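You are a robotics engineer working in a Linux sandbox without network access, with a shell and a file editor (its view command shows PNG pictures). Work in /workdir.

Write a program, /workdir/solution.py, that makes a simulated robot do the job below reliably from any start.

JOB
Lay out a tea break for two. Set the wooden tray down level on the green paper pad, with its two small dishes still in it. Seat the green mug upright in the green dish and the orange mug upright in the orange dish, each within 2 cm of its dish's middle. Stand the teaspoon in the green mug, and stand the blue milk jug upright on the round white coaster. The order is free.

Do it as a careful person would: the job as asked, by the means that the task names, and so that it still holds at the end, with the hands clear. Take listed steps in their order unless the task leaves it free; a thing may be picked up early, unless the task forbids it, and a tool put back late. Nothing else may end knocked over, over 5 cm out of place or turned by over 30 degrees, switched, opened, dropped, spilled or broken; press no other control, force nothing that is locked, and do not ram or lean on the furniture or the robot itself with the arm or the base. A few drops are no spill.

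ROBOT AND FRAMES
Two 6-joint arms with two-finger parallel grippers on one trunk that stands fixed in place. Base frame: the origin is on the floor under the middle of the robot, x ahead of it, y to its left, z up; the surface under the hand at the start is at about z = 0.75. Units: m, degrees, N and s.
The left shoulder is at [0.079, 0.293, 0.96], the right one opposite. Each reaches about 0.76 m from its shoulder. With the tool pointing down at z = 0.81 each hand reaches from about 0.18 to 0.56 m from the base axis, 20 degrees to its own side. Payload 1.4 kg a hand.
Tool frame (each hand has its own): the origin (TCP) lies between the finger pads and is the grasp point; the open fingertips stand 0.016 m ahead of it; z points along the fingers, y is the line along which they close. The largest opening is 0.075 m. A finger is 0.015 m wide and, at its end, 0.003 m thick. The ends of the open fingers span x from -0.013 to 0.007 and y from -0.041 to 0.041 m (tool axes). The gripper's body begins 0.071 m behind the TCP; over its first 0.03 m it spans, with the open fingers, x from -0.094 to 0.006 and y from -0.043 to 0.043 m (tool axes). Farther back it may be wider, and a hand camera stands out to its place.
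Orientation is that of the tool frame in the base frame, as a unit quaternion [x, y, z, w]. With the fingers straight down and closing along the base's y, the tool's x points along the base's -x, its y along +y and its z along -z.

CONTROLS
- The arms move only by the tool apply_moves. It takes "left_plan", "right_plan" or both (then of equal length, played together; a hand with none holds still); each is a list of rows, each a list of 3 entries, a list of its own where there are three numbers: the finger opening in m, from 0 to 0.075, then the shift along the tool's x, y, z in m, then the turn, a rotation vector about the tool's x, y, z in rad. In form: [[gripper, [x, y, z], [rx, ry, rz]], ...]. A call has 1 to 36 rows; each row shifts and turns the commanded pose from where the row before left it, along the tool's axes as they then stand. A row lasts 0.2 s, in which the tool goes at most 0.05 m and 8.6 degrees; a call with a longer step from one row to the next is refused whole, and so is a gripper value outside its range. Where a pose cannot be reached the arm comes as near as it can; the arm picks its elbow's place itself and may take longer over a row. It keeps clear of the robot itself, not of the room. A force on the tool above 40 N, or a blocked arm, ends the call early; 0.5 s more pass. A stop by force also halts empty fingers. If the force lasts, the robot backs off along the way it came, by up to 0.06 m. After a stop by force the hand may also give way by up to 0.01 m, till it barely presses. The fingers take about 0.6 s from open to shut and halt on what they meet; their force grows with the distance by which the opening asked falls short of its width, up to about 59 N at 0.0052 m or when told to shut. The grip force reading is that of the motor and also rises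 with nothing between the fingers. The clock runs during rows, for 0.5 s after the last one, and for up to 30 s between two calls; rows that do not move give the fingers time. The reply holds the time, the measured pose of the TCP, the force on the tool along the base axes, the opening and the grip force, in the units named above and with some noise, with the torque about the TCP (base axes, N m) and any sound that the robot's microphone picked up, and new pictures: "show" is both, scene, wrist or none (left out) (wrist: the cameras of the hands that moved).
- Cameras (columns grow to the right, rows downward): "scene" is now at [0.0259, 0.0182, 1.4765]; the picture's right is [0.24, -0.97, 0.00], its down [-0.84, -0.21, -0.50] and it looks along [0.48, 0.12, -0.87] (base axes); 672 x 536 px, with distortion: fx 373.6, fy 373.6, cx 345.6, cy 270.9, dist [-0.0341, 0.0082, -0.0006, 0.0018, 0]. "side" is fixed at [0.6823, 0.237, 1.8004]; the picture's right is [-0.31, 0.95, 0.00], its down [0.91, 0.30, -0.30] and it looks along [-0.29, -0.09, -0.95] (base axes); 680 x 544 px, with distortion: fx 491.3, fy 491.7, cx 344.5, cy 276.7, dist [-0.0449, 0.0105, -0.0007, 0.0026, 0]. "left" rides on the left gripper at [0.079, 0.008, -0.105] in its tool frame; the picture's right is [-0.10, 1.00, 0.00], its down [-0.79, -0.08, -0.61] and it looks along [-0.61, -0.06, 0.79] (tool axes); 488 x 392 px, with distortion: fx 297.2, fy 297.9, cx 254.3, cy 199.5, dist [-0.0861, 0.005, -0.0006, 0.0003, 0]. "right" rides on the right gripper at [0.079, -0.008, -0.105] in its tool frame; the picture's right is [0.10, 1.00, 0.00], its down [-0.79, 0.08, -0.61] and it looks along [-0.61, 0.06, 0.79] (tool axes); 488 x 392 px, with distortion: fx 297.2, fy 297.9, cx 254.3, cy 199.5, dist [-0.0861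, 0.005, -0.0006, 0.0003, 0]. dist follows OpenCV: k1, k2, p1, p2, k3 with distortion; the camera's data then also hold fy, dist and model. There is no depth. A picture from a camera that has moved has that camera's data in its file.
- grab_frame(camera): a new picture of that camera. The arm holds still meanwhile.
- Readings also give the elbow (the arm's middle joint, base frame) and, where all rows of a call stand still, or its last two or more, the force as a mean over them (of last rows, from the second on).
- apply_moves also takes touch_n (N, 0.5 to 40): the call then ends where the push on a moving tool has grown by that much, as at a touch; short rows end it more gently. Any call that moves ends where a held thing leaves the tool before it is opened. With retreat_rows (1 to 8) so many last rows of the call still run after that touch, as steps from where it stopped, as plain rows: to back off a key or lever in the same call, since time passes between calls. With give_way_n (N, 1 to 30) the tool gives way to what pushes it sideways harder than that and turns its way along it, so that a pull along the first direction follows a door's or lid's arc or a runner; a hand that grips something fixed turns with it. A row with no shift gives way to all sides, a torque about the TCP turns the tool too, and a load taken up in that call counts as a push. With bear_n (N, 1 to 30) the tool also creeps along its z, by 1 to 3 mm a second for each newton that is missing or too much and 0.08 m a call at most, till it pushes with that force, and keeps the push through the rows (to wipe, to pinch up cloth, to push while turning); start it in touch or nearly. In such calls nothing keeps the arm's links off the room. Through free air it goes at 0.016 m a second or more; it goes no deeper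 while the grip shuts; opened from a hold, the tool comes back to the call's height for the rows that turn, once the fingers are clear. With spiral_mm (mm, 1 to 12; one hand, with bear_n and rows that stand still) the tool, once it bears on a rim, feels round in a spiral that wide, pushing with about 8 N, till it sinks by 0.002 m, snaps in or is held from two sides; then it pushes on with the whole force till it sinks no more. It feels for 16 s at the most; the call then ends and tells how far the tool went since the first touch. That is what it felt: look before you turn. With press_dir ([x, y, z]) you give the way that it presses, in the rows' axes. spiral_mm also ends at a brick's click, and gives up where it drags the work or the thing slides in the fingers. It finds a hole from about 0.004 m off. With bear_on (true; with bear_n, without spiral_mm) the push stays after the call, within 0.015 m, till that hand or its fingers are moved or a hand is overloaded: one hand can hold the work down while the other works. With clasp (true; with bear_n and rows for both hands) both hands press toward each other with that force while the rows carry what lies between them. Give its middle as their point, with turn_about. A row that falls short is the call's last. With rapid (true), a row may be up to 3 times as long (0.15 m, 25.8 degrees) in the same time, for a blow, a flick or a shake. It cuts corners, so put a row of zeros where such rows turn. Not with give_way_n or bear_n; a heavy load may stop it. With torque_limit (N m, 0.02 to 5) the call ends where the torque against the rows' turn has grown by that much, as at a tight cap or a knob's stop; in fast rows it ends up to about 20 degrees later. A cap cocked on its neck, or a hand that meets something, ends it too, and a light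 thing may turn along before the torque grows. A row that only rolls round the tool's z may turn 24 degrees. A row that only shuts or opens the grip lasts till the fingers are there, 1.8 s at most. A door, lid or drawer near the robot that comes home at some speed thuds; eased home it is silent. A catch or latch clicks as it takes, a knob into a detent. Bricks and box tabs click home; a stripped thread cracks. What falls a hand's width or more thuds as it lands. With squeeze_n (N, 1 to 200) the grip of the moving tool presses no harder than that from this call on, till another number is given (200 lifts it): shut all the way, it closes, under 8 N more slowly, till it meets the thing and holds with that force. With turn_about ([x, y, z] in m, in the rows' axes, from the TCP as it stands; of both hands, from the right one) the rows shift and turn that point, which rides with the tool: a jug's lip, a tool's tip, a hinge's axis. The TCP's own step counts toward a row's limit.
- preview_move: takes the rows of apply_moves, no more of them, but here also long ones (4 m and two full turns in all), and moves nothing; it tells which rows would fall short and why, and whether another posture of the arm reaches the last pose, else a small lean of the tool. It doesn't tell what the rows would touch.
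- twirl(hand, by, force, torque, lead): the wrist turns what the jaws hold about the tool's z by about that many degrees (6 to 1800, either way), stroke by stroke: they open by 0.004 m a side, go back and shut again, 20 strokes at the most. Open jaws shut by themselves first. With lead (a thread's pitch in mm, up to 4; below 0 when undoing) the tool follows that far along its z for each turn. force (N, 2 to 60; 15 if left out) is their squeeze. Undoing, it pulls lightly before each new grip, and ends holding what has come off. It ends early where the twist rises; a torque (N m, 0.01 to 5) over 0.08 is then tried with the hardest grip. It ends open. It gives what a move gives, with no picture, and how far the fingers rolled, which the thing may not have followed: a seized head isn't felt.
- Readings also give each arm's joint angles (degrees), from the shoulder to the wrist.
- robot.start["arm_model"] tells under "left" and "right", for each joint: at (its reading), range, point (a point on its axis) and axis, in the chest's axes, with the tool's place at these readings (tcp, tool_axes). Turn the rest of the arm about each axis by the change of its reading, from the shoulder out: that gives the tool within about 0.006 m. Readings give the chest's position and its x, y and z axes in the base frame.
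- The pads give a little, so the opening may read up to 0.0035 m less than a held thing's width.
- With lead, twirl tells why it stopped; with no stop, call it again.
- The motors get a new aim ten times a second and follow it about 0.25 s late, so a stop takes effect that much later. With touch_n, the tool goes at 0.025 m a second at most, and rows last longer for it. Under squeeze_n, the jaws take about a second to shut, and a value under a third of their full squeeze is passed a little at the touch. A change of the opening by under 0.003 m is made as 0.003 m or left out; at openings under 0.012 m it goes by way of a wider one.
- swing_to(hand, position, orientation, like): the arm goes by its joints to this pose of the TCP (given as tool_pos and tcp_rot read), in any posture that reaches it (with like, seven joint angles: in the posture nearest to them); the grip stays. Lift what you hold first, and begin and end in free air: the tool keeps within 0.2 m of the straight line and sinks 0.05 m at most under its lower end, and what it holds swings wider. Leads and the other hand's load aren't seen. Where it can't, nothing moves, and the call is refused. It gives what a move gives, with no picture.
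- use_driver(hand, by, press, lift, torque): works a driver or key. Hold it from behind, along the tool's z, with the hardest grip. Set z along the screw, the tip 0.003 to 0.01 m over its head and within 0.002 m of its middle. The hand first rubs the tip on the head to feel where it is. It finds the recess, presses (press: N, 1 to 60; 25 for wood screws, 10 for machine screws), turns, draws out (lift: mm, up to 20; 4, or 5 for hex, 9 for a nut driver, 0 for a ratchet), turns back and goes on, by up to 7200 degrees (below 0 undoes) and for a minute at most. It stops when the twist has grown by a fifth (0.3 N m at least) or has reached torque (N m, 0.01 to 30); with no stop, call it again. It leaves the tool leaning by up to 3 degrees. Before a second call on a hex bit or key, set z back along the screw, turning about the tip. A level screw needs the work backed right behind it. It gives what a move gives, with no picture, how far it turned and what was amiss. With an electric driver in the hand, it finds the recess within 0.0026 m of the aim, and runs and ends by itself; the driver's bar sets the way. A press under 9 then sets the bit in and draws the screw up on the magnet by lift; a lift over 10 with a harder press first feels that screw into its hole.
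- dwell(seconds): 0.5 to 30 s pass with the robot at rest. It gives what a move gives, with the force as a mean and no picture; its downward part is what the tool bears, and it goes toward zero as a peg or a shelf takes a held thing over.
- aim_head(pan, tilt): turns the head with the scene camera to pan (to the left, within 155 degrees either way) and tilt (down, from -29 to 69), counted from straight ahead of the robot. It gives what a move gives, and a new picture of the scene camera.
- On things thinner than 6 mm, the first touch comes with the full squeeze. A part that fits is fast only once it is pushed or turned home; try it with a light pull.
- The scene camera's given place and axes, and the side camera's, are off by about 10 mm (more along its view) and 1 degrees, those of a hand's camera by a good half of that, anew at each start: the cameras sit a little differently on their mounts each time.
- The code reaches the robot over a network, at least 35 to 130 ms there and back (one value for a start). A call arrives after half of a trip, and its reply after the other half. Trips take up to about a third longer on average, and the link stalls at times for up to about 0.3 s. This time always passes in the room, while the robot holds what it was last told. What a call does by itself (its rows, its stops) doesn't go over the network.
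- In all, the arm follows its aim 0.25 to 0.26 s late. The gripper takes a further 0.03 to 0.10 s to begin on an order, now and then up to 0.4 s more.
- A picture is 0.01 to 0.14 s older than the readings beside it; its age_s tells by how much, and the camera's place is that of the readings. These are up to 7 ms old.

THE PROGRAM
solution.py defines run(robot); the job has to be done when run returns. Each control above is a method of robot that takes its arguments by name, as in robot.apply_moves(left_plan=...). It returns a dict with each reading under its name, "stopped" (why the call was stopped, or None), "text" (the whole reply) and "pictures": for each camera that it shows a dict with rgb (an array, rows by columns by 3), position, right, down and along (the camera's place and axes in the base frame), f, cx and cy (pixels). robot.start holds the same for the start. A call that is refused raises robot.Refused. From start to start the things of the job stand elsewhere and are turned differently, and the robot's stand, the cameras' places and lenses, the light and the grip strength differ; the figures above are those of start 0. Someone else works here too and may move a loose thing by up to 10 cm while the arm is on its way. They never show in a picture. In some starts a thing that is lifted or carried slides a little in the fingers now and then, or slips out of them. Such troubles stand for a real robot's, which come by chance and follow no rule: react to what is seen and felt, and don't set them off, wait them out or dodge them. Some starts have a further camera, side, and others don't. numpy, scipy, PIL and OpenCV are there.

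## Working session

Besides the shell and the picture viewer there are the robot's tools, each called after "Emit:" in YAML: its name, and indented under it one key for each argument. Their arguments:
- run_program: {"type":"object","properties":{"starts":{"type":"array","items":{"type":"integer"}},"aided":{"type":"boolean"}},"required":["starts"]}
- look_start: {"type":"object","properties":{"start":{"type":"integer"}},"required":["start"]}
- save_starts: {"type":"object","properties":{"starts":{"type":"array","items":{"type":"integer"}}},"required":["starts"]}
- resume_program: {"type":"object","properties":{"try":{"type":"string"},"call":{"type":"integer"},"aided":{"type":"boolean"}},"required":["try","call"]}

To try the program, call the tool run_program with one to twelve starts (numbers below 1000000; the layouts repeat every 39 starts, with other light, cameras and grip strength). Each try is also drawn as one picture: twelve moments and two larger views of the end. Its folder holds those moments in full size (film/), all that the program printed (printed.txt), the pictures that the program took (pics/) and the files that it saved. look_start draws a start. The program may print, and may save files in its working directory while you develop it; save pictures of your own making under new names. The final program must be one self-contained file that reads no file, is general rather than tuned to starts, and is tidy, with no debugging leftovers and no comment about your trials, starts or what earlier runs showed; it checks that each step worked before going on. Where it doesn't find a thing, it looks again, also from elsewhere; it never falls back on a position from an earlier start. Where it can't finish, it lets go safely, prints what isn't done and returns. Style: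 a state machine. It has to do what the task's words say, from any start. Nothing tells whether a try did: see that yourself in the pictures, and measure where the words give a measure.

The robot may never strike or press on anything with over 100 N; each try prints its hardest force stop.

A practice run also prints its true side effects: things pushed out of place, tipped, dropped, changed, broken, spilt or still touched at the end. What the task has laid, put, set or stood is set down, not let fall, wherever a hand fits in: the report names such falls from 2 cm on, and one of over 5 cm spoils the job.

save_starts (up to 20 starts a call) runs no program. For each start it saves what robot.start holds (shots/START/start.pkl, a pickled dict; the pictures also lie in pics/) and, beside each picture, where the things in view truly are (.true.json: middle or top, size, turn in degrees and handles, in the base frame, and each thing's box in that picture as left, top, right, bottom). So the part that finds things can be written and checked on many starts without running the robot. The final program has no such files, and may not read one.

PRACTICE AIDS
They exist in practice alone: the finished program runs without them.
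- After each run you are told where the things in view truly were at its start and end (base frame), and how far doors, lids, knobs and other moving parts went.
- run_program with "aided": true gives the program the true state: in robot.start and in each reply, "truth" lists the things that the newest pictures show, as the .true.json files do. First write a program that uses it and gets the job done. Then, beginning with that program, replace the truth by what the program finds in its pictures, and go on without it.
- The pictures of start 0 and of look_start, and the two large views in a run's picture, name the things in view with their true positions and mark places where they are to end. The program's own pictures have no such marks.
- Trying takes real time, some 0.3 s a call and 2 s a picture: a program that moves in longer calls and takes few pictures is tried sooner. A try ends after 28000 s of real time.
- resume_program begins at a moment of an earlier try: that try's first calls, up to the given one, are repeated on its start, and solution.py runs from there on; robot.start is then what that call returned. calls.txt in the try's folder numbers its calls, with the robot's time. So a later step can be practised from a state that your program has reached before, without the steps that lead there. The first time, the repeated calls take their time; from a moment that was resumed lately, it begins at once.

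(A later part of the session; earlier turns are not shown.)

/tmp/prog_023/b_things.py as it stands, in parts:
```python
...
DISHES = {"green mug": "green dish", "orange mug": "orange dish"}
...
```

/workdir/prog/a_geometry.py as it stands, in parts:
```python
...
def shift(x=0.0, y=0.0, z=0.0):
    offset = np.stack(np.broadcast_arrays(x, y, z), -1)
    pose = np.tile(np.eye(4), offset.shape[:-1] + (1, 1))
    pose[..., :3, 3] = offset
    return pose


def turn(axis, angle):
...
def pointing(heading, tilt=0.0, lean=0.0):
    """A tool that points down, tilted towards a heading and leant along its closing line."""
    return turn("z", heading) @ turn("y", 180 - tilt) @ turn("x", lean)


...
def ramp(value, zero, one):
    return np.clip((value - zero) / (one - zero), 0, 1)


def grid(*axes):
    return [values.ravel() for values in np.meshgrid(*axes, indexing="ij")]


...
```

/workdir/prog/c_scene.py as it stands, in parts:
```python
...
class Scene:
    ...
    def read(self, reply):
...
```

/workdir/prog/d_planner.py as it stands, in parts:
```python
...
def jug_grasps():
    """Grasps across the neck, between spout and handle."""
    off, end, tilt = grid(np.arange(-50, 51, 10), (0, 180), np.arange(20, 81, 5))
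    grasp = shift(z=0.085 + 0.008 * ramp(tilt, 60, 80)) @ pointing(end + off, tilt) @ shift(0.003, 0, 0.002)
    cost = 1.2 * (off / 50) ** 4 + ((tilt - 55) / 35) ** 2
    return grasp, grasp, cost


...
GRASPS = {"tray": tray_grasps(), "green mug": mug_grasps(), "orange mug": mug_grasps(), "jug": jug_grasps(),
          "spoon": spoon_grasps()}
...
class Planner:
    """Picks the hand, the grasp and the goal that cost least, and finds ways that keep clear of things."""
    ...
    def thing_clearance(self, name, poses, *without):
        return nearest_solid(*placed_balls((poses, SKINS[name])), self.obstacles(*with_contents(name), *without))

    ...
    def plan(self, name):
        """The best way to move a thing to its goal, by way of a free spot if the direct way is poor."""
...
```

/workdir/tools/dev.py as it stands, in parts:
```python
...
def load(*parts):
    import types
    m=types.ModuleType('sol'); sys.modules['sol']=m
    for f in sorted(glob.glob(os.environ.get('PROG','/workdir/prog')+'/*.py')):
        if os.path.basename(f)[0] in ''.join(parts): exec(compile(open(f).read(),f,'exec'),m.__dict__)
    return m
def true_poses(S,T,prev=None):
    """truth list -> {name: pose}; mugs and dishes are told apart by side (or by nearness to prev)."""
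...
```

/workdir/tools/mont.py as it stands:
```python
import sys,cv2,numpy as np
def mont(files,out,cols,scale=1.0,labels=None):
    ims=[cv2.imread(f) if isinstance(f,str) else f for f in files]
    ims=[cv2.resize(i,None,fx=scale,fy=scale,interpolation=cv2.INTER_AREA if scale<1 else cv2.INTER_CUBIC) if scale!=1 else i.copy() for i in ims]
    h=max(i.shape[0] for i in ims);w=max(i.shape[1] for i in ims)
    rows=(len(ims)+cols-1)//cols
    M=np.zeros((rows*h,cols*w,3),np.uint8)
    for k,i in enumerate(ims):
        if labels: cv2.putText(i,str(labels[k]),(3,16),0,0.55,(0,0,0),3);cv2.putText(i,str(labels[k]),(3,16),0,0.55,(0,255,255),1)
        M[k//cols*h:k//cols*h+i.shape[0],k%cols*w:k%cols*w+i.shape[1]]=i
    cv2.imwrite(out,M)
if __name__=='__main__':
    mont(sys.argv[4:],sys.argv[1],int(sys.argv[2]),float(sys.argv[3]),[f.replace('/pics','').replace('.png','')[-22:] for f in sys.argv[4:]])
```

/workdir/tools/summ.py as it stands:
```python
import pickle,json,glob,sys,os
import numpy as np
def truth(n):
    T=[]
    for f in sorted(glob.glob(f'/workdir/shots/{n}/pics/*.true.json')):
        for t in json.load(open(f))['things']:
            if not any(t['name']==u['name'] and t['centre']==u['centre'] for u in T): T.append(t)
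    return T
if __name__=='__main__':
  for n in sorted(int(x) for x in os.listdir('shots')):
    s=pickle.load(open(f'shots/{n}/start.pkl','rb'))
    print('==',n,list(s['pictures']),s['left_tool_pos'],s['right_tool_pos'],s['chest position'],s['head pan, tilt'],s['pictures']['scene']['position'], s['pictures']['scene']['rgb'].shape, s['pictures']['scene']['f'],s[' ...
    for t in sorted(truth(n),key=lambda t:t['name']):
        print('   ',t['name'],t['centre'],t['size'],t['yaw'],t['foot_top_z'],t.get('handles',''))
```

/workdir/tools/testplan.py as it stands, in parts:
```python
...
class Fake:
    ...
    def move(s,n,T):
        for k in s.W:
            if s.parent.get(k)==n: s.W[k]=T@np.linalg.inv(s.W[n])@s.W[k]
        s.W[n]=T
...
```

View /workdir/out/m1.png

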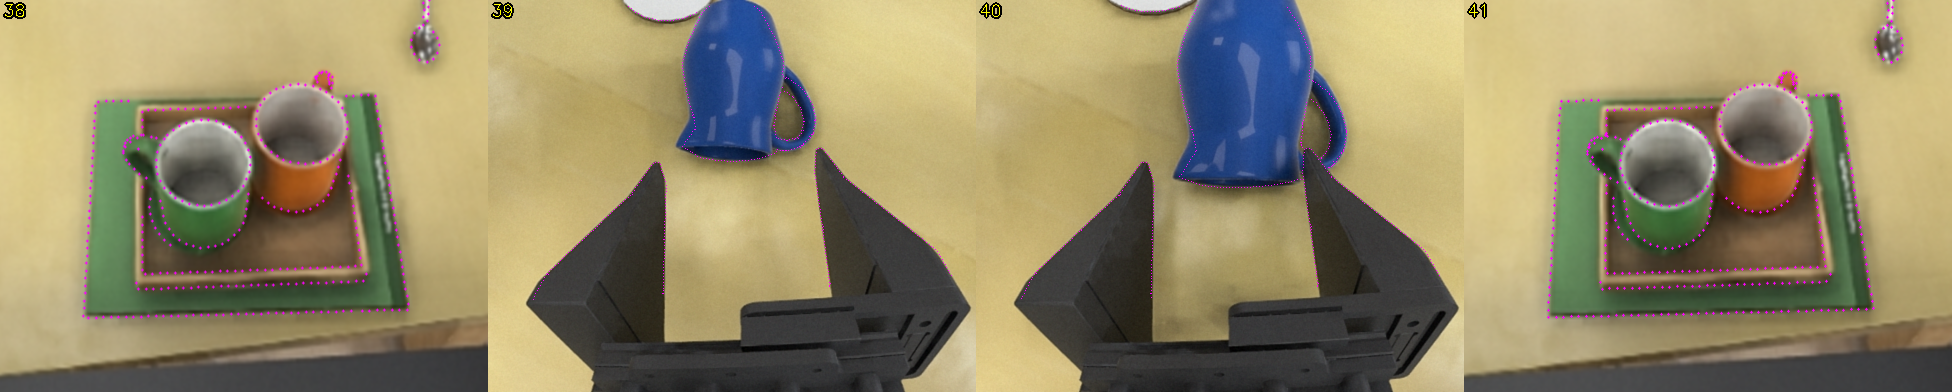

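```bash
cd /workdir && sed -n 254,443p prog/c_scene.py
```

```text
        for side in SIDES:
            reading = frame(reply[side + "_tool_pos"], Rotation.from_quat(reply[side + "_tcp_rot"]).as_matrix())
            joints = joints_for(side, reading)
            kept = np.exp(-np.linalg.norm(joints - self.joints.get(side, joints)) / 80)
            slot = self.slot[side]
            self.mean[slot] *= kept
            self.covariance[slot] *= kept
            self.covariance[:, slot] *= kept
            self.loosen(side, FLEX * np.sqrt(1 - kept ** 2))
            self.base[side + " joints"], self.lever[side + " joints"] = reading, jacobian(side, joints)
            self.joints[side], self.gap[side] = joints, reply[side + "_finger_gap"]

    def reading(self, side):
        return self.base[side + " joints"]

    def joint_readings(self, side, tools):
        """What the joints read when a hand truly has these poses, or is as near to them as it can come."""
        errors = np.degrees(self.mean[self.slot[side + " joints"]])
        return within_limits(joints_for(side, tools @ np.linalg.inv(self.local(side))) - errors)

    def local(self, node):
        correction = self.mean[self.slot[node]]
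        if node in self.lever:
            side = node.split()[0]
            return tool_pose(side, self.joints[side] + np.degrees(correction))
        return self.base[node] @ nudge(correction)

    def pose(self, node):
        return self.pose(self.parent[node]) @ self.local(node) if self.parent[node] else self.local(node)

    def seen_from(self, camera, poses):
        return np.linalg.inv(self.pose(camera + " camera")) @ poses

    def lineage(self, node):
        return [node] + self.lineage(self.parent[node]) if node else []

    def known(self):
        return [name for name in SHAPES if name in self.base]

    def held(self, name):
        return any(node in SIDES for node in self.lineage(name))

    def in_hand(self, name):
        return self.local(name)

    def attach(self, name, side, pose):
        self.reset(name, side, pose, IN_HAND)
        for names in (self.missing, self.unsteady, self.set_down):
            names.discard(name)

    def detach(self, name, height):
        self.put(name, levelled(self.pose(name), height), SET_DOWN)
        self.set_down.add(name)

    def spoon_in_mug(self):
        return self.parent.get("spoon") == "green mug"

    def centre_in_hand(self, name):
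        return transform(self.in_hand(name), SKINS[name][:, :3]).mean(0)

    def lose(self, name):
        """Notes that a thing has left the hand and has come to rest somewhere below."""
        pose = self.pose(name)
        if name == "spoon" and np.hypot(*(pose - self.pose("green mug"))[:2, 3]) < MUG_RADIUS:
            self.reset(name, "green mug", shift(z=MUG_FLOOR) @ SPOON_UPRIGHT, SET_DOWN)
        else:
            self.put(name, levelled(pose, self.floor_under(name, *pose[:2, 3])))
        self.missing |= set(with_contents(name))
        self.unsteady |= {name} & set(VESSELS)

    def put(self, name, pose, deviation=STANDING):
        carrier = "tray" if name in DISHES.values() and "tray" in self.base else None
        self.reset(name, carrier, np.linalg.inv(self.pose(carrier)) @ pose if carrier else pose, deviation)

    def move(self, name, pose):
        """Puts a thing where it has been found, and leaves its contents where they are."""
        contents = {dish: self.pose(dish) for dish in with_contents(name)[1:] if dish in self.base}
        for thing, place in {name: pose, **contents}.items():
            toppled = LYING if tilt_of(place) > 80 else LEANING
            self.put(thing, place, toppled if thing in self.unsteady else STANDING)
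        self.set_down.discard(name)

    def mugs_in_tray(self):
        standing = [mug for mug in DISHES if mug in self.base and not self.held(mug)]
        return [mug for mug in standing if "tray" in self.base and distance(self.pose(mug), self.pose("tray")) < 0.08]

    def shove_tray(self, motion):
        """Moves the tray with all that stands in it. Returns the things that were put anew."""
        shoved = ["tray", *self.mugs_in_tray()]
        for name in shoved:
            self.put(name, motion @ self.pose(name))
        return shoved

    def floor_under(self, name, x, y):
        """The height at which a thing would stand at these places."""
        floor = np.full(np.shape(x), TABLE + TRAY_FLOOR * (name in DISHES.values()))
        for support, half, rise in (("pad", PAD_HALF, PAD_HEIGHT), ("coaster", 0.035, COASTER_HEIGHT),
                                    ("tray", TRAY_HALF, TRAY_FLOOR), ("green dish", 0.025, DISH_SEAT),
                                    ("orange dish", 0.025, DISH_SEAT)):
            if support in self.base and SHAPES[support].level < SHAPES[name].level:
                pose = self.pose(support)
                over = (abs((np.stack([x, y], -1) - pose[:2, 3]) @ pose[:2, :2]) < half).all(-1)
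                floor = np.where(over, np.maximum(floor, pose[2, 3] + rise), floor)
        return floor

    def layers(self, camera, names):
        """What the camera should see, back to front. Layers without a paint only hide others."""
        eye = self.pose(camera + " camera")
        into = np.linalg.inv(eye)

        def order(name):
            above_all = self.held(name) and name != "spoon"
            return above_all, SHAPES[name].level, -np.hypot(*(self.pose(name) - eye)[:2, 3])

        def end_in_view(mug, height):
            return ((np.linalg.inv(self.pose(mug)) @ eye)[2, 3] - height) * np.sign(height - MUG_HEIGHT / 2) > 0.01

        def layer(owner, paint, pose, pieces):
            return owner, paint, [transform(into @ pose, piece) for piece in pieces]

        layers = [layer(name, paint, self.pose(name), pieces)
                  for name in sorted(names, key=order) for paint, pieces in SHAPES[name].parts
                  if paint != "mouth" or end_in_view(name, pieces[0][0, 2])]
        layers.append(layer("plate", None, np.eye(4), [oblong(*PLATE_HALF, PLATE_TOP)]))
        for side, gap in self.gap.items():
            if side == camera:
                empty = gap > 0.02 and side not in [self.parent[name] for name in self.known()]
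                layers.append(layer(side, "dark" if empty else None, self.pose(side), finger_pieces(gap)))
                layers.append(layer(side, None, self.pose(side), palm_pieces(gap)))
            else:
                layers.append(layer(side, None, np.eye(4), arm_pieces(side, self.joints[side], gap)))
        return layers

    def sensitivity(self, view, camera, owner, points, normals):
        """How far outline points move along their normals, in pixels, with each entry of the state."""
        across = normals * view.focal / points[:, 2:]
        push = np.c_[across, -(across * points[:, :2]).sum(1) / points[:, 2]]
        rows = np.zeros((len(points), len(self.mean)))
        for sign, leaf in ((1, owner), (-1, camera + " camera")):
            for node in self.lineage(leaf):
                pose = self.seen_from(camera, self.pose(node))
                local = np.c_[push @ pose[:3, :3], np.cross(points - pose[:3, 3], push) @ pose[:3, :3]]
                rows[:, self.slot[node]] += sign * local @ self.lever.get(node, np.eye(6))
        return rows

    def stem_end(self, view, camera, names):
        """The end of the spoon's stem as one more edge, if it shows clearly; little else fixes it lengthwise."""
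        y, x = np.meshgrid(np.linspace(-0.008, 0.008, 33), SPOON_END - np.arange(-60, 45) * 0.0005)
        points = transform(self.seen_from(camera, self.pose("spoon")), np.dstack([x, y, np.interp(x, STEM_X, STEM_Z)]))
        pixels = view.pixels(points)
        if not view.inside(pixels).all() or view.sample(self.hidden_from(view, camera, "spoon", names), pixels).any():
            return []
        strip = view.sample(view.colour, pixels)
        beside = np.linspace(strip[:, :2].mean(1), strip[:, -2:].mean(1), 33, axis=1)
        steel = ramp(np.sort(np.linalg.norm((strip - beside) * (1, 1, 0.2), axis=2))[:, -5], 0.06, 0.16)
        end = np.argmax(np.cumsum(steel - 0.5))
        if not 10 < end < len(steel) - 10 or steel[:end].mean() < 0.7 or steel[end + 6:end + 30].max() > 0.5:
            return []
        expected, outward = pixels[60, 16], pixels[61, 16] - pixels[59, 16]
        outward /= np.hypot(*outward)
        rows = self.sensitivity(view, camera, "spoon", points[60, 16, None], outward[None])
        return [(rows, [(pixels[end, 16] - expected) @ outward], [3], [60])]

    def fit(self, view, camera, names):
        """Moves the estimate until the outlines lie on the picture's edges. Returns the new covariance."""
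        prior, information = self.mean.copy(), np.linalg.inv(self.covariance)
        total = information
        for narrowing in (1, 0.6, 0.3, 0.15, 0, 0):
            layers = self.layers(camera, names)
            layer, behind, points, normals = view.trace(layers)
            found = []
            for number in np.unique(layer):
                (owner, paint, _), own = layers[number - 1], layer == number
                rows = self.sensitivity(view, camera, owner, points[own], normals[own])
                doubt = np.sqrt(((rows @ self.covariance) * rows).sum(1).max())
                reach = max(3, int(narrowing * min(4 + 2.5 * doubt, 50)))
                offsets, sure = view.edges(paint, backdrops(layers)[behind[own]], points[own], normals[own], reach)
                found.append((rows, offsets, sure / max(2, own.sum() / 15), np.full(own.sum(), reach)))
            if "spoon" in names and camera in SIDES and narrowing < 0.5:
                found += self.stem_end(view, camera, names)
            if not found:
                break
            rows, offsets, weights, reaches = map(np.concatenate, zip(*found))
            step = np.zeros(len(prior))
            for tolerance in (1, 0.5, 0.3, 0.2):
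                trust = weights / (1 + ((offsets - rows @ step) / np.maximum(tolerance * reaches, 1.2)) ** 2) ** 2
                total = information + rows.T @ (rows * trust[:, None])
                step = np.linalg.solve(total, rows.T @ (trust * offsets) - information @ (self.mean - prior))
            self.mean = self.mean + step
        return np.linalg.inv(total)
```

```bash
cd /workdir && cat prog/b_things.py; cat tools/calls.py; python3 tools/calls.py 027_start1045 84 108
```

```text
# ---------------------------------------------------------------- the things

def ring(radius, z, count=40):
    angles = np.arange(count) * 2 * np.pi / count
    return np.c_[radius * np.cos(angles), radius * np.sin(angles), np.full(count, z)]


def lathe(*profile, count=40):
    return np.vstack([ring(radius, z, count) for radius, z in profile])


def oblong(half_x, half_y, z, count=12):
    corners = np.array([(-1, -1), (1, -1), (1, 1), (-1, 1), (-1, -1)]) * (half_x, half_y)
    flat = np.vstack([np.linspace(a, b, count, endpoint=False) for a, b in zip(corners, corners[1:])])
    return np.c_[flat, np.full(len(flat), z)]


def tube(sections):
    """Convex pieces that join each cross-section to the next."""
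    return [np.vstack(pair) for pair in zip(sections, sections[1:])]


def handle_sections(x, z, reach, rise, thick, wide):
    """Cross-sections of a handle that loops round (x, z)."""
    around = np.arange(8) * np.pi / 4
    return np.array([np.c_[x + (reach + thick * np.cos(around)) * np.cos(angle), wide * np.sin(around),
                           z + (rise + thick * np.cos(around)) * np.sin(angle)]
                     for angle in np.radians(np.linspace(-105, 110, 9))])


@dataclass
class Probe:
    """Points of a thing at which a picture must show a paint."""
    paint: str
    points: np.ndarray
    beside: tuple = ()          # sets of points just off the thing, each of which must look different
    facing: np.ndarray = None   # for each point, the side from which it can be seen
    against: str = "table"      # the paint that is expected beside it


@dataclass
class Shape:
    """A kind of thing. Its origin is at its foot; a handle points along x, the spoon's stem against it."""
    parts: list              # (paint, convex pieces), in the order in which they cover each other
    probes: list
    solids: list             # rounded blocks to keep clear of: x, half length, half width, rounding, bottom, top
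    level: int               # things of a higher level stand on those of a lower one
    yaws: range = range(1)   # the turns at which the probes are tried
    weight: float = 0.0
    findable: float = 0.4    # the share of it that must be in sight for it to be found anew


MUG_HEIGHT, MUG_RADIUS, MUG_FLOOR = 0.095, 0.039, 0.008
MUG_HANDLE = (0.0448, 0.057, 0.027, 0.0285)
PAD_HEIGHT, COASTER_HEIGHT, TRAY_FLOOR, DISH_SEAT = 0.007, 0.005, 0.005, 0.0175
TRAY_HALF, PAD_HALF = np.array([0.085, 0.1]), np.array([0.106, 0.1405])
SPOON_TIP, SPOON_END = 0.022, -0.118
STEM_X, STEM_HALF, STEM_Z = np.transpose([(SPOON_END, 0.004, 0.002), (-0.098, 0.0048, 0.008), (-0.073, 0.0035, 0.012),
                                          (-0.043, 0.002, 0.013), (-0.021, 0.002, 0.0105)])
SPOON_UPRIGHT = turn("y", 90) @ shift(-SPOON_TIP, 0, -0.009)   # standing on its tip
END_FOR_END = shift(z=MUG_HEIGHT) @ turn("x", 180)


def mug_shape(paint):
    body = lathe((0.0328, 0), (0.0373, 0.005), (0.0395, 0.0965))
    wall = lathe((0.034, 0.015), (0.036, 0.045), (0.038, 0.08), count=20)
    mouth = lathe((0.031, 0.095), (0.02, 0.095), count=12)
    return Shape(
        parts=[(paint, [body] + tube(handle_sections(*MUG_HANDLE, 0.0045, 0.007))),
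               ("mouth", [ring(0.038, 0.0965)]), ("mouth", [ring(0.032, 0)])],   # the foot is as pale as the inside
        probes=[Probe(paint, wall, facing=wall * (1, 1, 0)), Probe("mouth", mouth, facing=mouth * (0, 0, 1))],
        solids=[(0, 0, 0, MUG_RADIUS, 0, MUG_HEIGHT), (0.055, 0.015, 0, 0.007, 0.025, 0.09)],
        level=3, weight=3.2)


def jug_shape():
    spout = [(-0.038, y, 0.1005) for y in (-0.003, 0.003)]
    body = [lathe((0.0247, 0), (0.0325, 0.02), (0.0371, 0.038), (0.0345, 0.055), (0.0297, 0.074)),
            lathe((0.0297, 0.074), (0.028, 0.085)), np.vstack([lathe((0.028, 0.085), (0.0303, 0.1005)), spout])]
    return Shape(
        parts=[("blue", body + tube(handle_sections(0.04, 0.065, 0.032, 0.027, 0.004, 0.006)))],
        probes=[Probe("blue", lathe((0.019, 0.008), (0.031, 0.038), (0.024, 0.097), count=16))],
        solids=[(0, 0, 0, 0.037, 0, 0.062), (0, 0, 0, 0.03, 0.062, 0.1), (-0.03, 0.004, 0, 0.005, 0.085, 0.1),
                (0.05, 0.02, 0, 0.006, 0.034, 0.096)],
        level=3, weight=3.0)


def spoon_shape():
    bowl = np.vstack([ring(1, 0.0105) * (SPOON_TIP, 0.0145, 1), ring(1, 0.002) * (0.011, 0.007, 1)])
    stem = tube([np.array([(x, y, z + dz) for y in (-half, half) for dz in (-0.001, 0.001)])
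                 for x, half, z in zip(STEM_X, STEM_HALF, STEM_Z)])
    along = np.linspace(SPOON_END + 0.006, -0.03, 20)
    spine = np.c_[along, 0 * along, np.interp(along, STEM_X, STEM_Z)]
    return Shape(
        parts=[("steel", [bowl] + stem)],
        probes=[Probe("steel", ring(0.008, 0.01, 14), [ring(radius, 0.01, 14) for radius in (-0.03, 0.03)]),
                Probe("steel", spine, [spine + (0, y, 0) for y in (-0.013, 0.013)])],
        solids=[(-0.056, 0.056, 0, 0.006, 0, 0.014), (0, 0.007, 0, 0.015, 0, 0.012)],
        level=1, yaws=range(0, 360, 2), weight=0.3, findable=0.55)


def tray_shape():
    out = np.sign(oblong(1, 1, 0)) * (abs(oblong(1, 1, 0)) == 1)
    foot, top = oblong(*TRAY_HALF, 0), oblong(*TRAY_HALF, 0.03)
    return Shape(
        parts=[("wood", [np.vstack([oblong(0.083, 0.099, z) for z in (0, 0.029)])]),
               ("shade", [oblong(0.079, 0.094, 0.029)])],
        probes=[Probe("wood", foot - 0.003 * out + (0, 0, 0.011), [foot + 0.008 * out], out + (0, 0, 0.2)),
                Probe("wood", top - 0.006 * out - (0, 0, 0.002), [top + 0.007 * out], (0, 0, 0.2) - out)],
        solids=[(0, *TRAY_HALF, 0, 0, 0.03)],
        level=1, yaws=range(-90, 90, 5), weight=4.2)


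def dish_shape(paint):
    return Shape(
        parts=[(paint, [ring(0.045, 0.0185)])],
        probes=[Probe(paint, ring(0.035, 0.015), [ring(0.054, 0.018)], against="shade")],
        solids=[(0, 0, 0, 0.036, 0, 0.011), (0, 0, 0, 0.045, 0.011, 0.018)],
        level=2)


def pad_shape():
    return Shape(
        parts=[("paper", [oblong(*PAD_HALF + 0.001, PAD_HEIGHT)])],
        probes=[Probe("paper", ring(0.098, PAD_HEIGHT, 24)),
                Probe("paper", oblong(*PAD_HALF - 0.011, PAD_HEIGHT), [oblong(*PAD_HALF + 0.011, PAD_HEIGHT)])],
        solids=[(0, *PAD_HALF, 0, 0, PAD_HEIGHT)],
        level=0, yaws=range(-90, 90, 4))


def coaster_shape():
    return Shape(
        parts=[("white", [ring(0.047, COASTER_HEIGHT)])],
        probes=[Probe("white", ring(0.04, COASTER_HEIGHT), [ring(0.056, COASTER_HEIGHT)])],
        solids=[(0, 0, 0, 0.047, 0, COASTER_HEIGHT)],
        level=0)


SHAPES = {"jug": jug_shape(), "green mug": mug_shape("green"), "orange mug": mug_shape("orange"),
          "green dish": dish_shape("mint"), "orange dish": dish_shape("peach"), "tray": tray_shape(),
          "pad": pad_shape(), "coaster": coaster_shape(), "spoon": spoon_shape()}
DISHES = {"green mug": "green dish", "orange mug": "orange dish"}
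SUPPORTS = {"tray": "pad", **DISHES, "jug": "coaster", "spoon": "green mug"}   # in the order of the work
VESSELS = ("jug", *DISHES)
PLATE_HALF, PLATE_TOP = (0.15, 0.45), 0.89   # the plate on which the arms stand


def with_contents(name):
    return (name, *DISHES.values()) if name == "tray" else (name,)


def skin_balls(name):
    """Points spread over the outside of a thing, as balls without a radius."""
    points = np.vstack([piece for _, pieces in SHAPES[name].parts for piece in pieces])
    chosen = [points[0]]
    while len(chosen) < 30:
        chosen.append(points[np.linalg.norm(points[:, None] - chosen, axis=2).min(1).argmax()])
    return np.c_[chosen, np.zeros(len(chosen))]


SKINS = {name: skin_balls(name) for name in SHAPES}


def can_faces():
    """Points and normals on the wall, ends and handle of a can that stands in for a toppled vessel."""
    wall = lathe(*[(0.036, z) for z in (0.012, 0.036, 0.06, 0.084)], count=16)
    ends = lathe((0.022, 0), (0.026, MUG_HEIGHT), count=12)
    loop = np.tile(handle_sections(*MUG_HANDLE, 0, 0)[1:-1, 0], (2, 1))
    return ((wall, wall * (1, 1, 0) / 0.036), (ends, np.sign(ends - MUG_HEIGHT / 2) * (0, 0, 1)),
            (loop, np.repeat([(0, 1, 0), (0, -1, 0)], len(loop) // 2, 0)))


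def finger_pieces(gap):
    sections = [np.array([(x, y, z) for x in (0.0054, back) for y in (0, thick)]) + (0, gap / 2 + 0.0004, 0)
                for z, back, thick in ((0.016, -0.008, 0.003), (-0.009, -0.024, 0.0067), (-0.03, -0.038, 0.0156),
                                       (-0.05, -0.052, 0.0243), (-0.071, -0.066, 0.0233))]
    return [piece * (1, side, 1) for piece in tube(sections) for side in (1, -1)]


def palm_pieces(gap):
    blocks = ((-0.029, 0, 0.041, gap / 2 + 0.03, -0.065), (-0.046, 0.005, 0.044, 0.065, -0.068))
    return [np.vstack([oblong(half_x, half_y, z) + (x, y, 0) for z in (-0.1, front)])
            for x, y, half_x, half_y, front in blocks]


def arm_pieces(side, joints, gap):
    """Convex pieces that amply cover an arm as seen from afar."""
    links = link_poses(side, joints)
    corners = np.transpose(grid(*[(-1, 1)] * 3))
    foot, upper_arm = (np.array([(0, 0, z, 0.05) for z in ends]) for ends in ((-0.05, 0), (0, UPPER_ARM)))
    groups = [(links[0], foot), (links[1], upper_arm), (links[2], LINK_BALLS[2]), (links[3], LINK_BALLS[3])]
    groups += [(links[-1], balls) for balls in (PALM_BALLS[:-3], PALM_BALLS[-3:], *np.split(finger_balls(gap), 2))]
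    return [transform(pose, (balls[:, None, :3] + corners * (0.012 + 0.7 * balls[:, None, 3:])).reshape(-1, 3))
            for pose, balls in groups]
from dev import *
S=load('a')
LOG=pickle.load(open(f'runs/{sys.argv[1]}/log.pkl','rb')); key=sys.argv[4] if sys.argv[4:] else 'zzz'
np.set_printoptions(precision=1)
for i in range(int(sys.argv[2]),int(sys.argv[3])+1):
    e=LOG[i]; r=e['reply']; a=e.get('args',{}); side='left' if 'left_plan' in a else 'right'
    c=['%s y%d t%d z%d'%((np.array(t['centre'][:2])*1000).astype(int),t['yaw'],t['tilt'],t['foot_top_z'][0]*1000) for t in r.get('truth',[]) if any(k in t['name'] for k in key.split(','))]
    if e['call']=='apply_moves': print(i,side[0],len(a[side+'_plan']),r['t'],(np.array(r[side+'_tool_pos'])*1000).astype(int),'g%.1f'%(r[side+'_finger_gap']*1000),np.round(np.delete(r[side+'_joint angles'],2)).astype(int),'F',np.round(r[side+'_wrist_force']).astype(int),*c)
    else: print(i,e['call'],*a.values(),*c)
84 l 9 170.7 [483 274 829] g74.5 [ -8  33 102  32  46 -70] F [0 1 2]
85 grab_frame left
86 l 8 173.6 [484 274 829] g61.6 [ -8  33 102  32  46 -70] F [-1 -1  1]
87 l 10 176.2 [484 274 852] g61.6 [ -8  31  99  37  46 -70] F [-1  1 -4]
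88 grab_frame left
89 l 19 180.0 [634 295 872] g0.0 [ -2  43  80  13  77 -14] F [2 0 2]
90 l 4 181.4 [634 295 872] g0.0 [ -2  43  80  13  77 -14] F [1 0 0]
91 l 3 182.9 [634 296 872] g74.9 [ -2  43  80  13  77 -14] F [ 1 -1  0]
92 l 13 186.1 [607 302 936] g74.9 [ -3  33  81  22  77 -15] F [ 1 -1 -1]
93 l 16 189.8 [ 242  514 1016] g74.9 [-49   5  90  77  89  -6] F [-2 -4 -3]
94 aim_head -4.3 55
95 l 19 199.1 [540 453 862] g74.9 [-35  74  32  88  46  84] F [-3 -2  1]
96 dwell 4
97 grab_frame left
98 l 11 207.2 [564 432 812] g74.9 [-31  87  18  87  45  86] F [-5 -2  2]
99 dwell 4
100 grab_frame left
101 l 4 213.4 [562 431 808] g74.9 [-31  88  18  87  46  86] F [ 2  2 -1]
102 dwell 4
103 l 3 219.1 [562 431 808] g74.9 [-31  88  18  87  46  86] F [ 1  1 -2]
104 l 12 222.1 [565 464 878] g74.9 [-34  79  17  88  46  82] F [-3 -2  1]
105 dwell 4
106 l 18 230.8 [ 244  514 1018] g74.9 [-49   6  89  78  89  -5] F [3 2 2]
107 aim_head -4.3 55
108 r 17 238.8 [ 549 -283  865] g33.8 [ 2 60 40 72 94 14] F [-6 -1 -1]
```

```bash
cd /workdir && for d in runs/0{1[5-9],2[0-9]}_start*; do [ -f $d/notes.txt ] && grep -B3 -A12 "left the tool" $d/notes.txt | awk -v d=$(basename $d) '/^(carry|bring_near|lift|set_down)/{w=$1" "$4} /left the tool/{s=1; printf "%s %s | ", d, w} s&&/^approach/{print $4,$5,$(NF-1),$NF; s=0} END{if(s)print ""}'; done | grep -v spoon.*spoon; ls src; cat src/drop.py; cat tools/testplan.py | head -30
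```

```text
015_start30 carry orange | 
015_start36 carry orange | orange mug cost0.4 tilt9
015_start37 lift jug | jug l cost5.6 tilt75
020_start69 lift tray | tray r cost4.2 tilt9
022_start1024 carry spoon | 
023_start13 carry green | orange mug* cost1.4 tilt10
023_start2 lift tray | tray l cost1.1 tilt0
026_start1015 carry orange | orange mug cost0.5 tilt1
026_start1016 lift tray | tray r cost1.7 tilt25
026_start1017 carry tray | tray r cost1.8 tilt40
026_start1017 bring_near green | green mug cost0.6 tilt8
027_start1045 carry jug | jug l cost4.3 tilt46
core0.py
devlog.py
dragtest.py
drop.py
e1.py
e2.py
explore_lib.py
kin.py
shove.py
spoononly.py
stub_scene.py
for k in ('jug','spoon'): del SUPPORTS[k]
TRIES_PER_THING=6
DROPPED=set(); _travel=TeaBreak.travel
RNG=np.random.default_rng()
def travel(s,arm,target,pace=FAST,carried=None):
    if carried in DISHES and s.plan.final and carried not in DROPPED:
        DROPPED.add(carried); way=s.planner.route(arm.side,arm.pose,target,arm.gap,carried)
        P=np.linalg.inv(s.scene.pose('tray'))@tool_pose(arm.side,way)@s.scene.in_hand(carried)
        out=(abs(P[:,:2,3])-TRAY_HALF).max(1); d=RNG.uniform(-.03,.025); i=max(2,int(np.argmin(abs(out-d))))
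        arm.follow(way[:i+1],pace); arm.relax(); arm.set_fingers(0.03); say('DROP',carried,round(out[i],3)); raise Stopped('drop')
    return _travel(s,arm,target,pace,carried)
TeaBreak.travel=travel
from dev import *
S=load('abd')
class Fake:
    def __init__(s,W):
        s.W=W; s.parent={k:None for k in W}; s.parent['green dish']=s.parent['orange dish']='tray'
    def is_bare(s,p,r): return np.full(len(p),True)
    def known(s): return list(s.W)
    def mugs_in_tray(s): return []
    def pose(s,n): return s.W[n]
    def move(s,n,T):
        for k in s.W:
            if s.parent.get(k)==n: s.W[k]=T@np.linalg.inv(s.W[n])@s.W[k]
        s.W[n]=T
def ang(T):
    return 'tilt%3.0f lean%3.0f'%(180-S.tilt_of(T),np.degrees(np.arcsin(T[2,1])))
for n in (map(int,sys.argv[1:]) if sys.argv[1:] else range(39)):
    sc=Fake(true_poses(S,truth(n))); P=S.Planner(sc); out=[]; t0=time.time()
    for name in ('tray','green mug','orange mug','jug','spoon'):
        for k in range(3):
            p=P.plan(name)
            if p is None: out.append(name+' NONE'); break
            a=sc.pose(p.name)@p.grasp; b=p.goal@p.hold
            out.append('%s%s %s %.1f %d/%d>%d'%(p.name[:3],'' if p.final else '~' if p.drags else '*',p.side[0],p.cost,round(180-S.tilt_of(a)),round(np.degrees(np.arcsin(a[2,1]))),round(180-S.tilt_of(b))))
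            if name=='tray': out[-1]+=' @%s'%np.round((p.grasp@S.shift(z=.016))[:2,3]*1000).astype(int)
            sc.move(p.name,p.goal)
            if p.final: break
    print(n,' | '.join(out),'%.0fs'%(time.time()-t0),flush=True)
```

```bash
cd /workdir && cat > tools/testlying2.py <<'EOF'
from dev import *
S=load('abd')
exec(open('tools/testplan.py').read().split("def ang")[0].split("S=load('abd')")[1])
neck=S.jug_grasps()
def rim(top=71):
    around,heading,tilt=S.grid(np.r_[45:136:15,225:316:15],(-90,90),np.arange(0,top,10))
    g=S.turn("z",around)@S.shift(.028,0,.1-.012+.006*S.ramp(tilt,50,70))@S.pointing(heading,tilt)@S.shift(.005)
    return g,g,(tilt/30)**2+1
def wide():
    off,end,tilt=S.grid(np.arange(-50,51,10),(0,180),np.arange(20,96,5))
    g=S.shift(z=0.085+0.008*S.ramp(tilt,60,80))@S.pointing(end+off,tilt)@S.shift(0.003,0,0.002)
    return g,g,1.2*(off/50)**4+((tilt-55)/35)**2
cat=lambda *a: tuple(map(np.concatenate,zip(*a)))
rng=np.random.default_rng(int(sys.argv[1])); res=[]
for n in range(int(sys.argv[1]),39,2):
    sc=Fake(true_poses(S,truth(n))); S.GRASPS['jug']=neck; P=S.Planner(sc)
    p=P.plan('tray')
    if p.name!='tray': continue
    sc.move('tray',p.goal)
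    for name in S.DISHES: sc.W[name]=sc.W[S.DISHES[name]]@S.shift(z=.0175)@S.turn('z',90)
    A=sc.W['jug'].copy(); D=sc.W['coaster']
    for k in range(3):
        for _ in range(50):
            t=rng.uniform(); h=rng.uniform(0,360); out=[]
            T=S.shift(*(D[:2,3]*t+A[:2,3]*(1-t)),.776)@S.turn('z',h)@S.turn('y',85)@S.turn('z',rng.choice([65,-65]))
            sc.W['jug']=T
            if S.Planner(sc).thing_clearance('jug',T[None],'coaster')[0]>0.005: break
        for G in (neck,cat(neck,rim())):
            S.GRASPS['jug']=G; q=S.Planner(sc).plan('jug'); out.append(q.cost if q else np.inf)
        res.append(out); print(n,np.round(T[:2,3],2),round(h),np.round(out,1),flush=True)
print(len(res),np.isfinite(res).sum(0))
EOF
(OMP_NUM_THREADS=1 timeout 550 python3 tools/testlying2.py 0 > /tmp/l0.txt 2>&1 &) ; OMP_NUM_THREADS=1 timeout 550 python3 tools/testlying2.py 1 > /tmp/l1.txt 2>&1; sleep 5; cat /tmp/l0.txt /tmp/l1.txt | sort -k5 -n | awk '{print}' | head -130
```

```text
0 [0.57 0.51] 293 [6.  4.9]
0 [0.67 0.38] 97 [inf 5.4]
0 [0.71 0.32] 218 [inf 5.4]
1 [0.64 0.41] 298 [inf 7.1]
1 [0.65 0.39] 342 [inf inf]
1 [0.74 0.31] 112 [inf 5.9]
10 [0.63 0.21] 129 [inf  5.]
10 [0.64 0.27] 116 [3.4 3.4]
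10 [0.65 0.31] 141 [inf 5.1]
11 [0.62 0.47] 221 [inf inf]
11 [0.65 0.46] 14 [inf inf]
12 [0.58 0.08] 300 [inf 5.3]
12 [0.65 0.18] 86 [inf 4.7]
12 [0.66 0.19] 82 [inf 4.9]
13 [0.56 0.33] 302 [inf 7.4]
13 [0.59 0.36] 22 [inf inf]
13 [0.61 0.39] 307 [inf 8.1]
15 [0.62 0.22] 283 [inf 7.4]
15 [0.63 0.24] 184 [inf  6.]
15 [0.63 0.29] 295 [inf 8.8]
17 [0.57 0.31] 308 [inf 8.6]
17 [0.68 0.38] 69 [inf inf]
17 [0.7  0.39] 170 [inf 5.9]
18 [0.58 0.26] 121 [3.7 3.7]
18 [0.59 0.25] 162 [inf 7.3]
18 [0.6  0.25] 19 [inf inf]
19 [0.68 0.36] 301 [inf inf]
2 [0.7  0.25] 1 [inf inf]
20 [0.48 0.25] 71 [3.5 3.5]
20 [0.55 0.23] 108 [3.4 3.4]
20 [0.58 0.22] 72 [5.7 4.9]
21 [0.63 0.34] 174 [inf 6.1]
21 [0.66 0.31] 212 [inf 5.6]
21 [0.7  0.26] 347 [inf inf]
22 [0.6  0.33] 38 [inf inf]
22 [0.64 0.31] 334 [inf inf]
22 [0.68 0.28] 180 [inf 5.6]
23 [0.54 0.17] 242 [inf 9.8]
23 [0.65 0.11] 88 [6.9 5.7]
24 [0.52 0.05] 223 [3.7 3.7]
24 [0.59 0.01] 179 [inf 5.8]
25 [0.54 0.25] 297 [inf 7.5]
25 [0.57 0.24] 299 [inf 9.1]
25 [0.6  0.22] 114 [4. 4.]
26 [0.66 0.24] 262 [ inf 10.2]
26 [0.74 0.15] 149 [inf 5.6]
26 [0.74 0.15] 256 [inf  9.]
27 [0.69 0.34] 38 [inf inf]
27 [0.72 0.29] 64 [inf inf]
28 [0.72 0.32] 353 [inf inf]
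28 [0.73 0.31] 348 [inf inf]
29 [0.54 0.21] 261 [inf 5.4]
29 [0.57 0.24] 155 [inf 5.6]
29 [0.57 0.24] 292 [inf 7.4]
3 [0.75 0.32] 10 [inf inf]
31 [0.53 0.28] 26 [inf inf]
31 [0.54 0.28] 196 [inf 6.5]
32 [0.4  0.34] 264 [3.3 3.3]
32 [0.53 0.27] 159 [inf 7.6]
32 [0.55 0.26] 10 [inf inf]
33 [0.59 0.08] 135 [inf 7.5]
33 [0.67 0.03] 164 [inf 5.2]
33 [0.68 0.02] 251 [inf 7.2]
35 [0.63 0.19] 161 [inf 5.9]
35 [0.63 0.19] 40 [inf inf]
35 [0.67 0.15] 302 [inf inf]
36 [0.59 0.09] 320 [inf inf]
36 [0.59 0.11] 155 [5.7 6. ]
36 [0.61 0.14] 93 [3.2 3.2]
38 [0.5  0.36] 104 [5.4 5. ]
38 [0.59 0.35] 104 [3.4 3.4]
38 [0.6  0.35] 199 [inf 6.5]
4 [0.45 0.27] 45 [inf 7.3]
4 [0.49 0.25] 311 [7.1 7.1]
4 [0.53 0.24] 152 [inf 6.9]
54 [ 3 34]
54 [15 40]
6 [0.64 0.49] 359 [inf inf]
6 [0.69 0.46] 222 [inf 7.2]
6 [0.7  0.46] 234 [inf 6.8]
7 [0.65 0.29] 94 [inf 5.8]
7 [0.69 0.28] 48 [inf inf]
7 [0.74 0.27] 101 [inf 7.4]
8 [0.55 0.43] 175 [inf 6.2]
8 [0.63 0.33] 140 [5.9 5. ]
8 [0.64 0.32] 189 [inf 6.2]
9 [ 0.75 -0.3 ] 195 [inf  6.]
19 [0.63 0.3 ] 3 [inf inf]
34 [ 0.74 -0.35] 24 [inf inf]
11 [0.57 0.5 ] 42 [inf inf]
28 [0.74 0.3 ] 54 [inf inf]
19 [0.63 0.3 ] 77 [inf  6.]
30 [ 0.68 -0.15] 84 [inf  7.]
31 [0.66 0.3 ] 88 [inf 5.1]
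27 [0.65 0.4 ] 94 [inf 5.9]
30 [ 0.73 -0.33] 96 [inf  6.]
3 [0.79 0.3 ] 109 [ inf 13.4]
37 [0.64 0.2 ] 113 [11.1 11. ]
24 [ 0.64 -0.01] 166 [inf 3.9]
3 [0.78 0.3 ] 194 [ inf 10.4]
37 [0.65 0.2 ] 208 [ inf 11.5]
2 [0.49 0.4 ] 263 [3.8 3.8]
34 [ 0.69 -0.06] 273 [inf 5.9]
37 [0.77 0.2 ] 285 [inf inf]
30 [ 0.73 -0.32] 296 [inf inf]
23 [0.68 0.1 ] 319 [inf inf]
34 [ 0.72 -0.23] 334 [inf inf]
2 [0.63 0.3 ] 337 [inf inf]
9 [ 0.79 -0.35] 346 [inf inf]
9 [ 0.65 -0.19] 349 [inf inf]
```

```bash
cd /workdir && cp -r prog /tmp/prog_027 && cat tools/ed.py && cat src/dragtest.py && cat tools/build.sh && cat src/devlog.py
```

```text
import glob
def sub(key,a,b):
    f=glob.glob(f'/workdir/prog/{key}_*.py')[0]; s=open(f).read(); assert s.count(a)==1,(f,a,s.count(a)); open(f,'w').write(s.replace(a,b))
def between(key,a,b,new):
    f=glob.glob(f'/workdir/prog/{key}_*.py')[0]; s=open(f).read(); i=s.index(a); j=s.index(b,i+1); open(f,'w').write(s[:i]+new+s[j:])
for k in list(SUPPORTS):
    if k!='spoon': del SUPPORTS[k]
TRIES_PER_THING=1
Planner.plan=lambda s,name: s.drag_plan()
_drag=TeaBreak.drag
def drag(s):
    say('DRAG from',np.round(s.scene.pose('spoon')[:2,3]*1000),round(yaw_of(s.scene.pose('spoon'))),'to',np.round(s.plan.goal[:2,3]*1000),'at',np.round((s.plan.grasp@shift(z=.016))[:3,3]*1000))
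    r=_drag(s); return r
TeaBreak.drag=drag
#!/bin/bash
cd /workdir; python3 - "$@" <<'P'
import sys,glob
s='\n\n'.join(open(f).read().strip('\n')+'\n' for f in sorted(glob.glob('prog/*.py')))
if sys.argv[1:2]==['dev']: s+=open('src/devlog.py').read()
for x in sys.argv[2:]: s+='\n'+open(f'src/{x}.py').read()
open('solution.py','w').write(s); compile(s,'s','exec'); print(len(s.splitlines()),'lines')
P


# ---- development harness
import pickle,traceback,copy,time,sys
LOG=[]; JOB=[]; NOTES=open('notes.txt','w'); TRUTH=[[]]; NOW=[0]; PREV={}
def say(*a): print(*a,file=NOTES,flush=True)
def true_poses(T,prev):
    out={}
    for keys,nm,off,dy in ((('green mug','orange mug'),'mug',.0187,0),(('green dish','orange dish'),'dish',0,90),(('jug',),'jug',.0185,0),(('pad',),'pad',0,0),(('tray',),'tray',0,90),(('coaster',),'coaster',0,0),(('spoon',),'teaspoon',-.048,0)):
        for t in T:
            if nm in t['name']:
                P=shift(*t['centre'][:2],t['foot_top_z'][0])@turn('z',t['yaw']+dy)@shift(-off)
                if nm=='teaspoon':
                    if t['centre'][1]>.8: continue
                    CEN[0]=np.array(t['centre'])
                ks=[k for k in keys if k in prev]
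                if ks: out[min(ks,key=lambda k:distance(prev[k],P))]=(P,t.get('tilt',0))
    return out
class Spy:
    def __init__(s,r): s._r=r; s.start=r.start; s.Refused=r.Refused; LOG.append(dict(call='start',reply=r.start))
    def __getattr__(s,name):
        def f(**k):
            try: r=getattr(s._r,name)(**k)
            except s.Refused as e: say('   REFUSED',e); raise
            LOG.append(dict(call=name,args=k,reply={a:b for a,b in r.items() if a!='pictures'}))
            NOW[0]=r.get('t',NOW[0])
            if r.get('truth'): TRUTH[0]=r['truth']
            if r.get('stopped'): say('   STOPPED',len(LOG)-1,r['stopped'][:70])
            for key in r:
                if 'out of reach' in key: say('   ',len(LOG)-1,key,str(r[key])[:80])
            return r
        return f
LOOKS=[]; OFF=[np.zeros(3)]; CEN=[0]; WAS=[None]
_obs=Scene.observe
def observe(s,picture,camera,wanted=()):
    before=copy.deepcopy(s.__dict__); wanted=list(wanted); t0=time.time(); shown=_obs(s,picture,camera,wanted)
    pic=dict(picture); pic['rgb']=cv2.imencode('.png',picture['rgb'])[1]
    LOOKS.append(dict(call=len(LOG)-1,before=before,after=copy.deepcopy(s.__dict__),picture=pic,camera=camera,wanted=wanted,truth=TRUTH[0]))
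    W=true_poses(TRUTH[0],{k:s.pose(k) for k in s.known()}); job=JOB[0]; out=[]
    focus=[job.plan.name,SUPPORTS[job.plan.name]] if job.plan else []
    E=[(s.pose(k)-P)[:3,3]*(1,1,0) for k,(P,_) in W.items() if k not in s.missing and k!='spoon']; med=np.median(E,0) if len(E)>2 else OFF[0]; OFF[0]=med
    for k,(P,tilt) in W.items():
        T=s.pose(k); e=((T-P)[:3,3]-med)*1000;
        if k=='spoon': e=((T@shift(-.048,0,.007))[:3,3]-CEN[0]-med)*1000
        pass; dy=wrap(yaw_of(T)-yaw_of(P))
        if k in('tray','pad'): dy=(dy+90)%180-90
        if 'dish' in k or k=='coaster': dy=0
        if k in focus[:1] or k in focus and s.held(focus[0]) or (np.abs(e).max()>15 or abs(dy)>15) and not (k=="spoon" and s.spoon_in_mug()): out.append('%s%s(%d %d %d y%d t%d/%d)'%(k[:1]+k.split()[-1][:1] if ' ' in k else k[:2],'' if k in shown else '?',*np.round(e),round(dy),round(tilt_of(T)),round(tilt)))
    say('  L%d%s'%(len(LOOKS)-1,camera[:2]),*out,'MISSING %s'%sorted(s.missing) if s.missing!=WAS[0] else ''); WAS[0]=set(s.missing)
    return shown
Scene.observe=observe
def wrapstate(n):
    f=getattr(TeaBreak,n)
    def g(s):
        x=''
        if s.plan and n not in('survey','choose','search','finish'):
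            a=s.arm; x='%s%s %s %s gap%.1f'%(s.plan.name,'' if s.plan.final else '*',a.side[0],np.round(a.pose[:3,3]*1000).astype(int),a.gap*1000)
            if n=='approach': x+=' cost%.1f tilt%d'%(s.plan.cost,180-tilt_of(s.grasp_pose()))
            if n in('grasp','lift','back_off'): x+=' off%s'%np.round(step_between(s.grasp_pose(),a.pose)*[1e3,1e3,1e3,57,57,57]).astype(int)
            if n=='let_go': x+=' off%s'%np.round((s.scene.pose(s.plan.name)-s.plan.goal)[:3,3]*1000).astype(int)
        if n!='choose': say('%s c%d t%d'%(n,len(LOG)-1,NOW[0]),x)
        return f(s)
    setattr(TeaBreak,n,g)
for n in 'begin survey choose search approach drag grasp lift bring_near carry set_down let_go back_off recover finish'.split(): wrapstate(n)
_init=TeaBreak.__init__
def init(s,r): _init(s,r); JOB.append(s)
TeaBreak.__init__=init
_run=run
def run(robot):
    try: _run(Spy(robot))
    except Exception: traceback.print_exc(file=sys.stdout)
    finally:
        pickle.dump(LOG,open('log.pkl','wb')); pickle.dump(LOOKS,open('looks.pkl','wb'))
        if JOB: print('tries',dict(JOB[0].tries),'stops',JOB[0].stops,'t',NOW[0])
```

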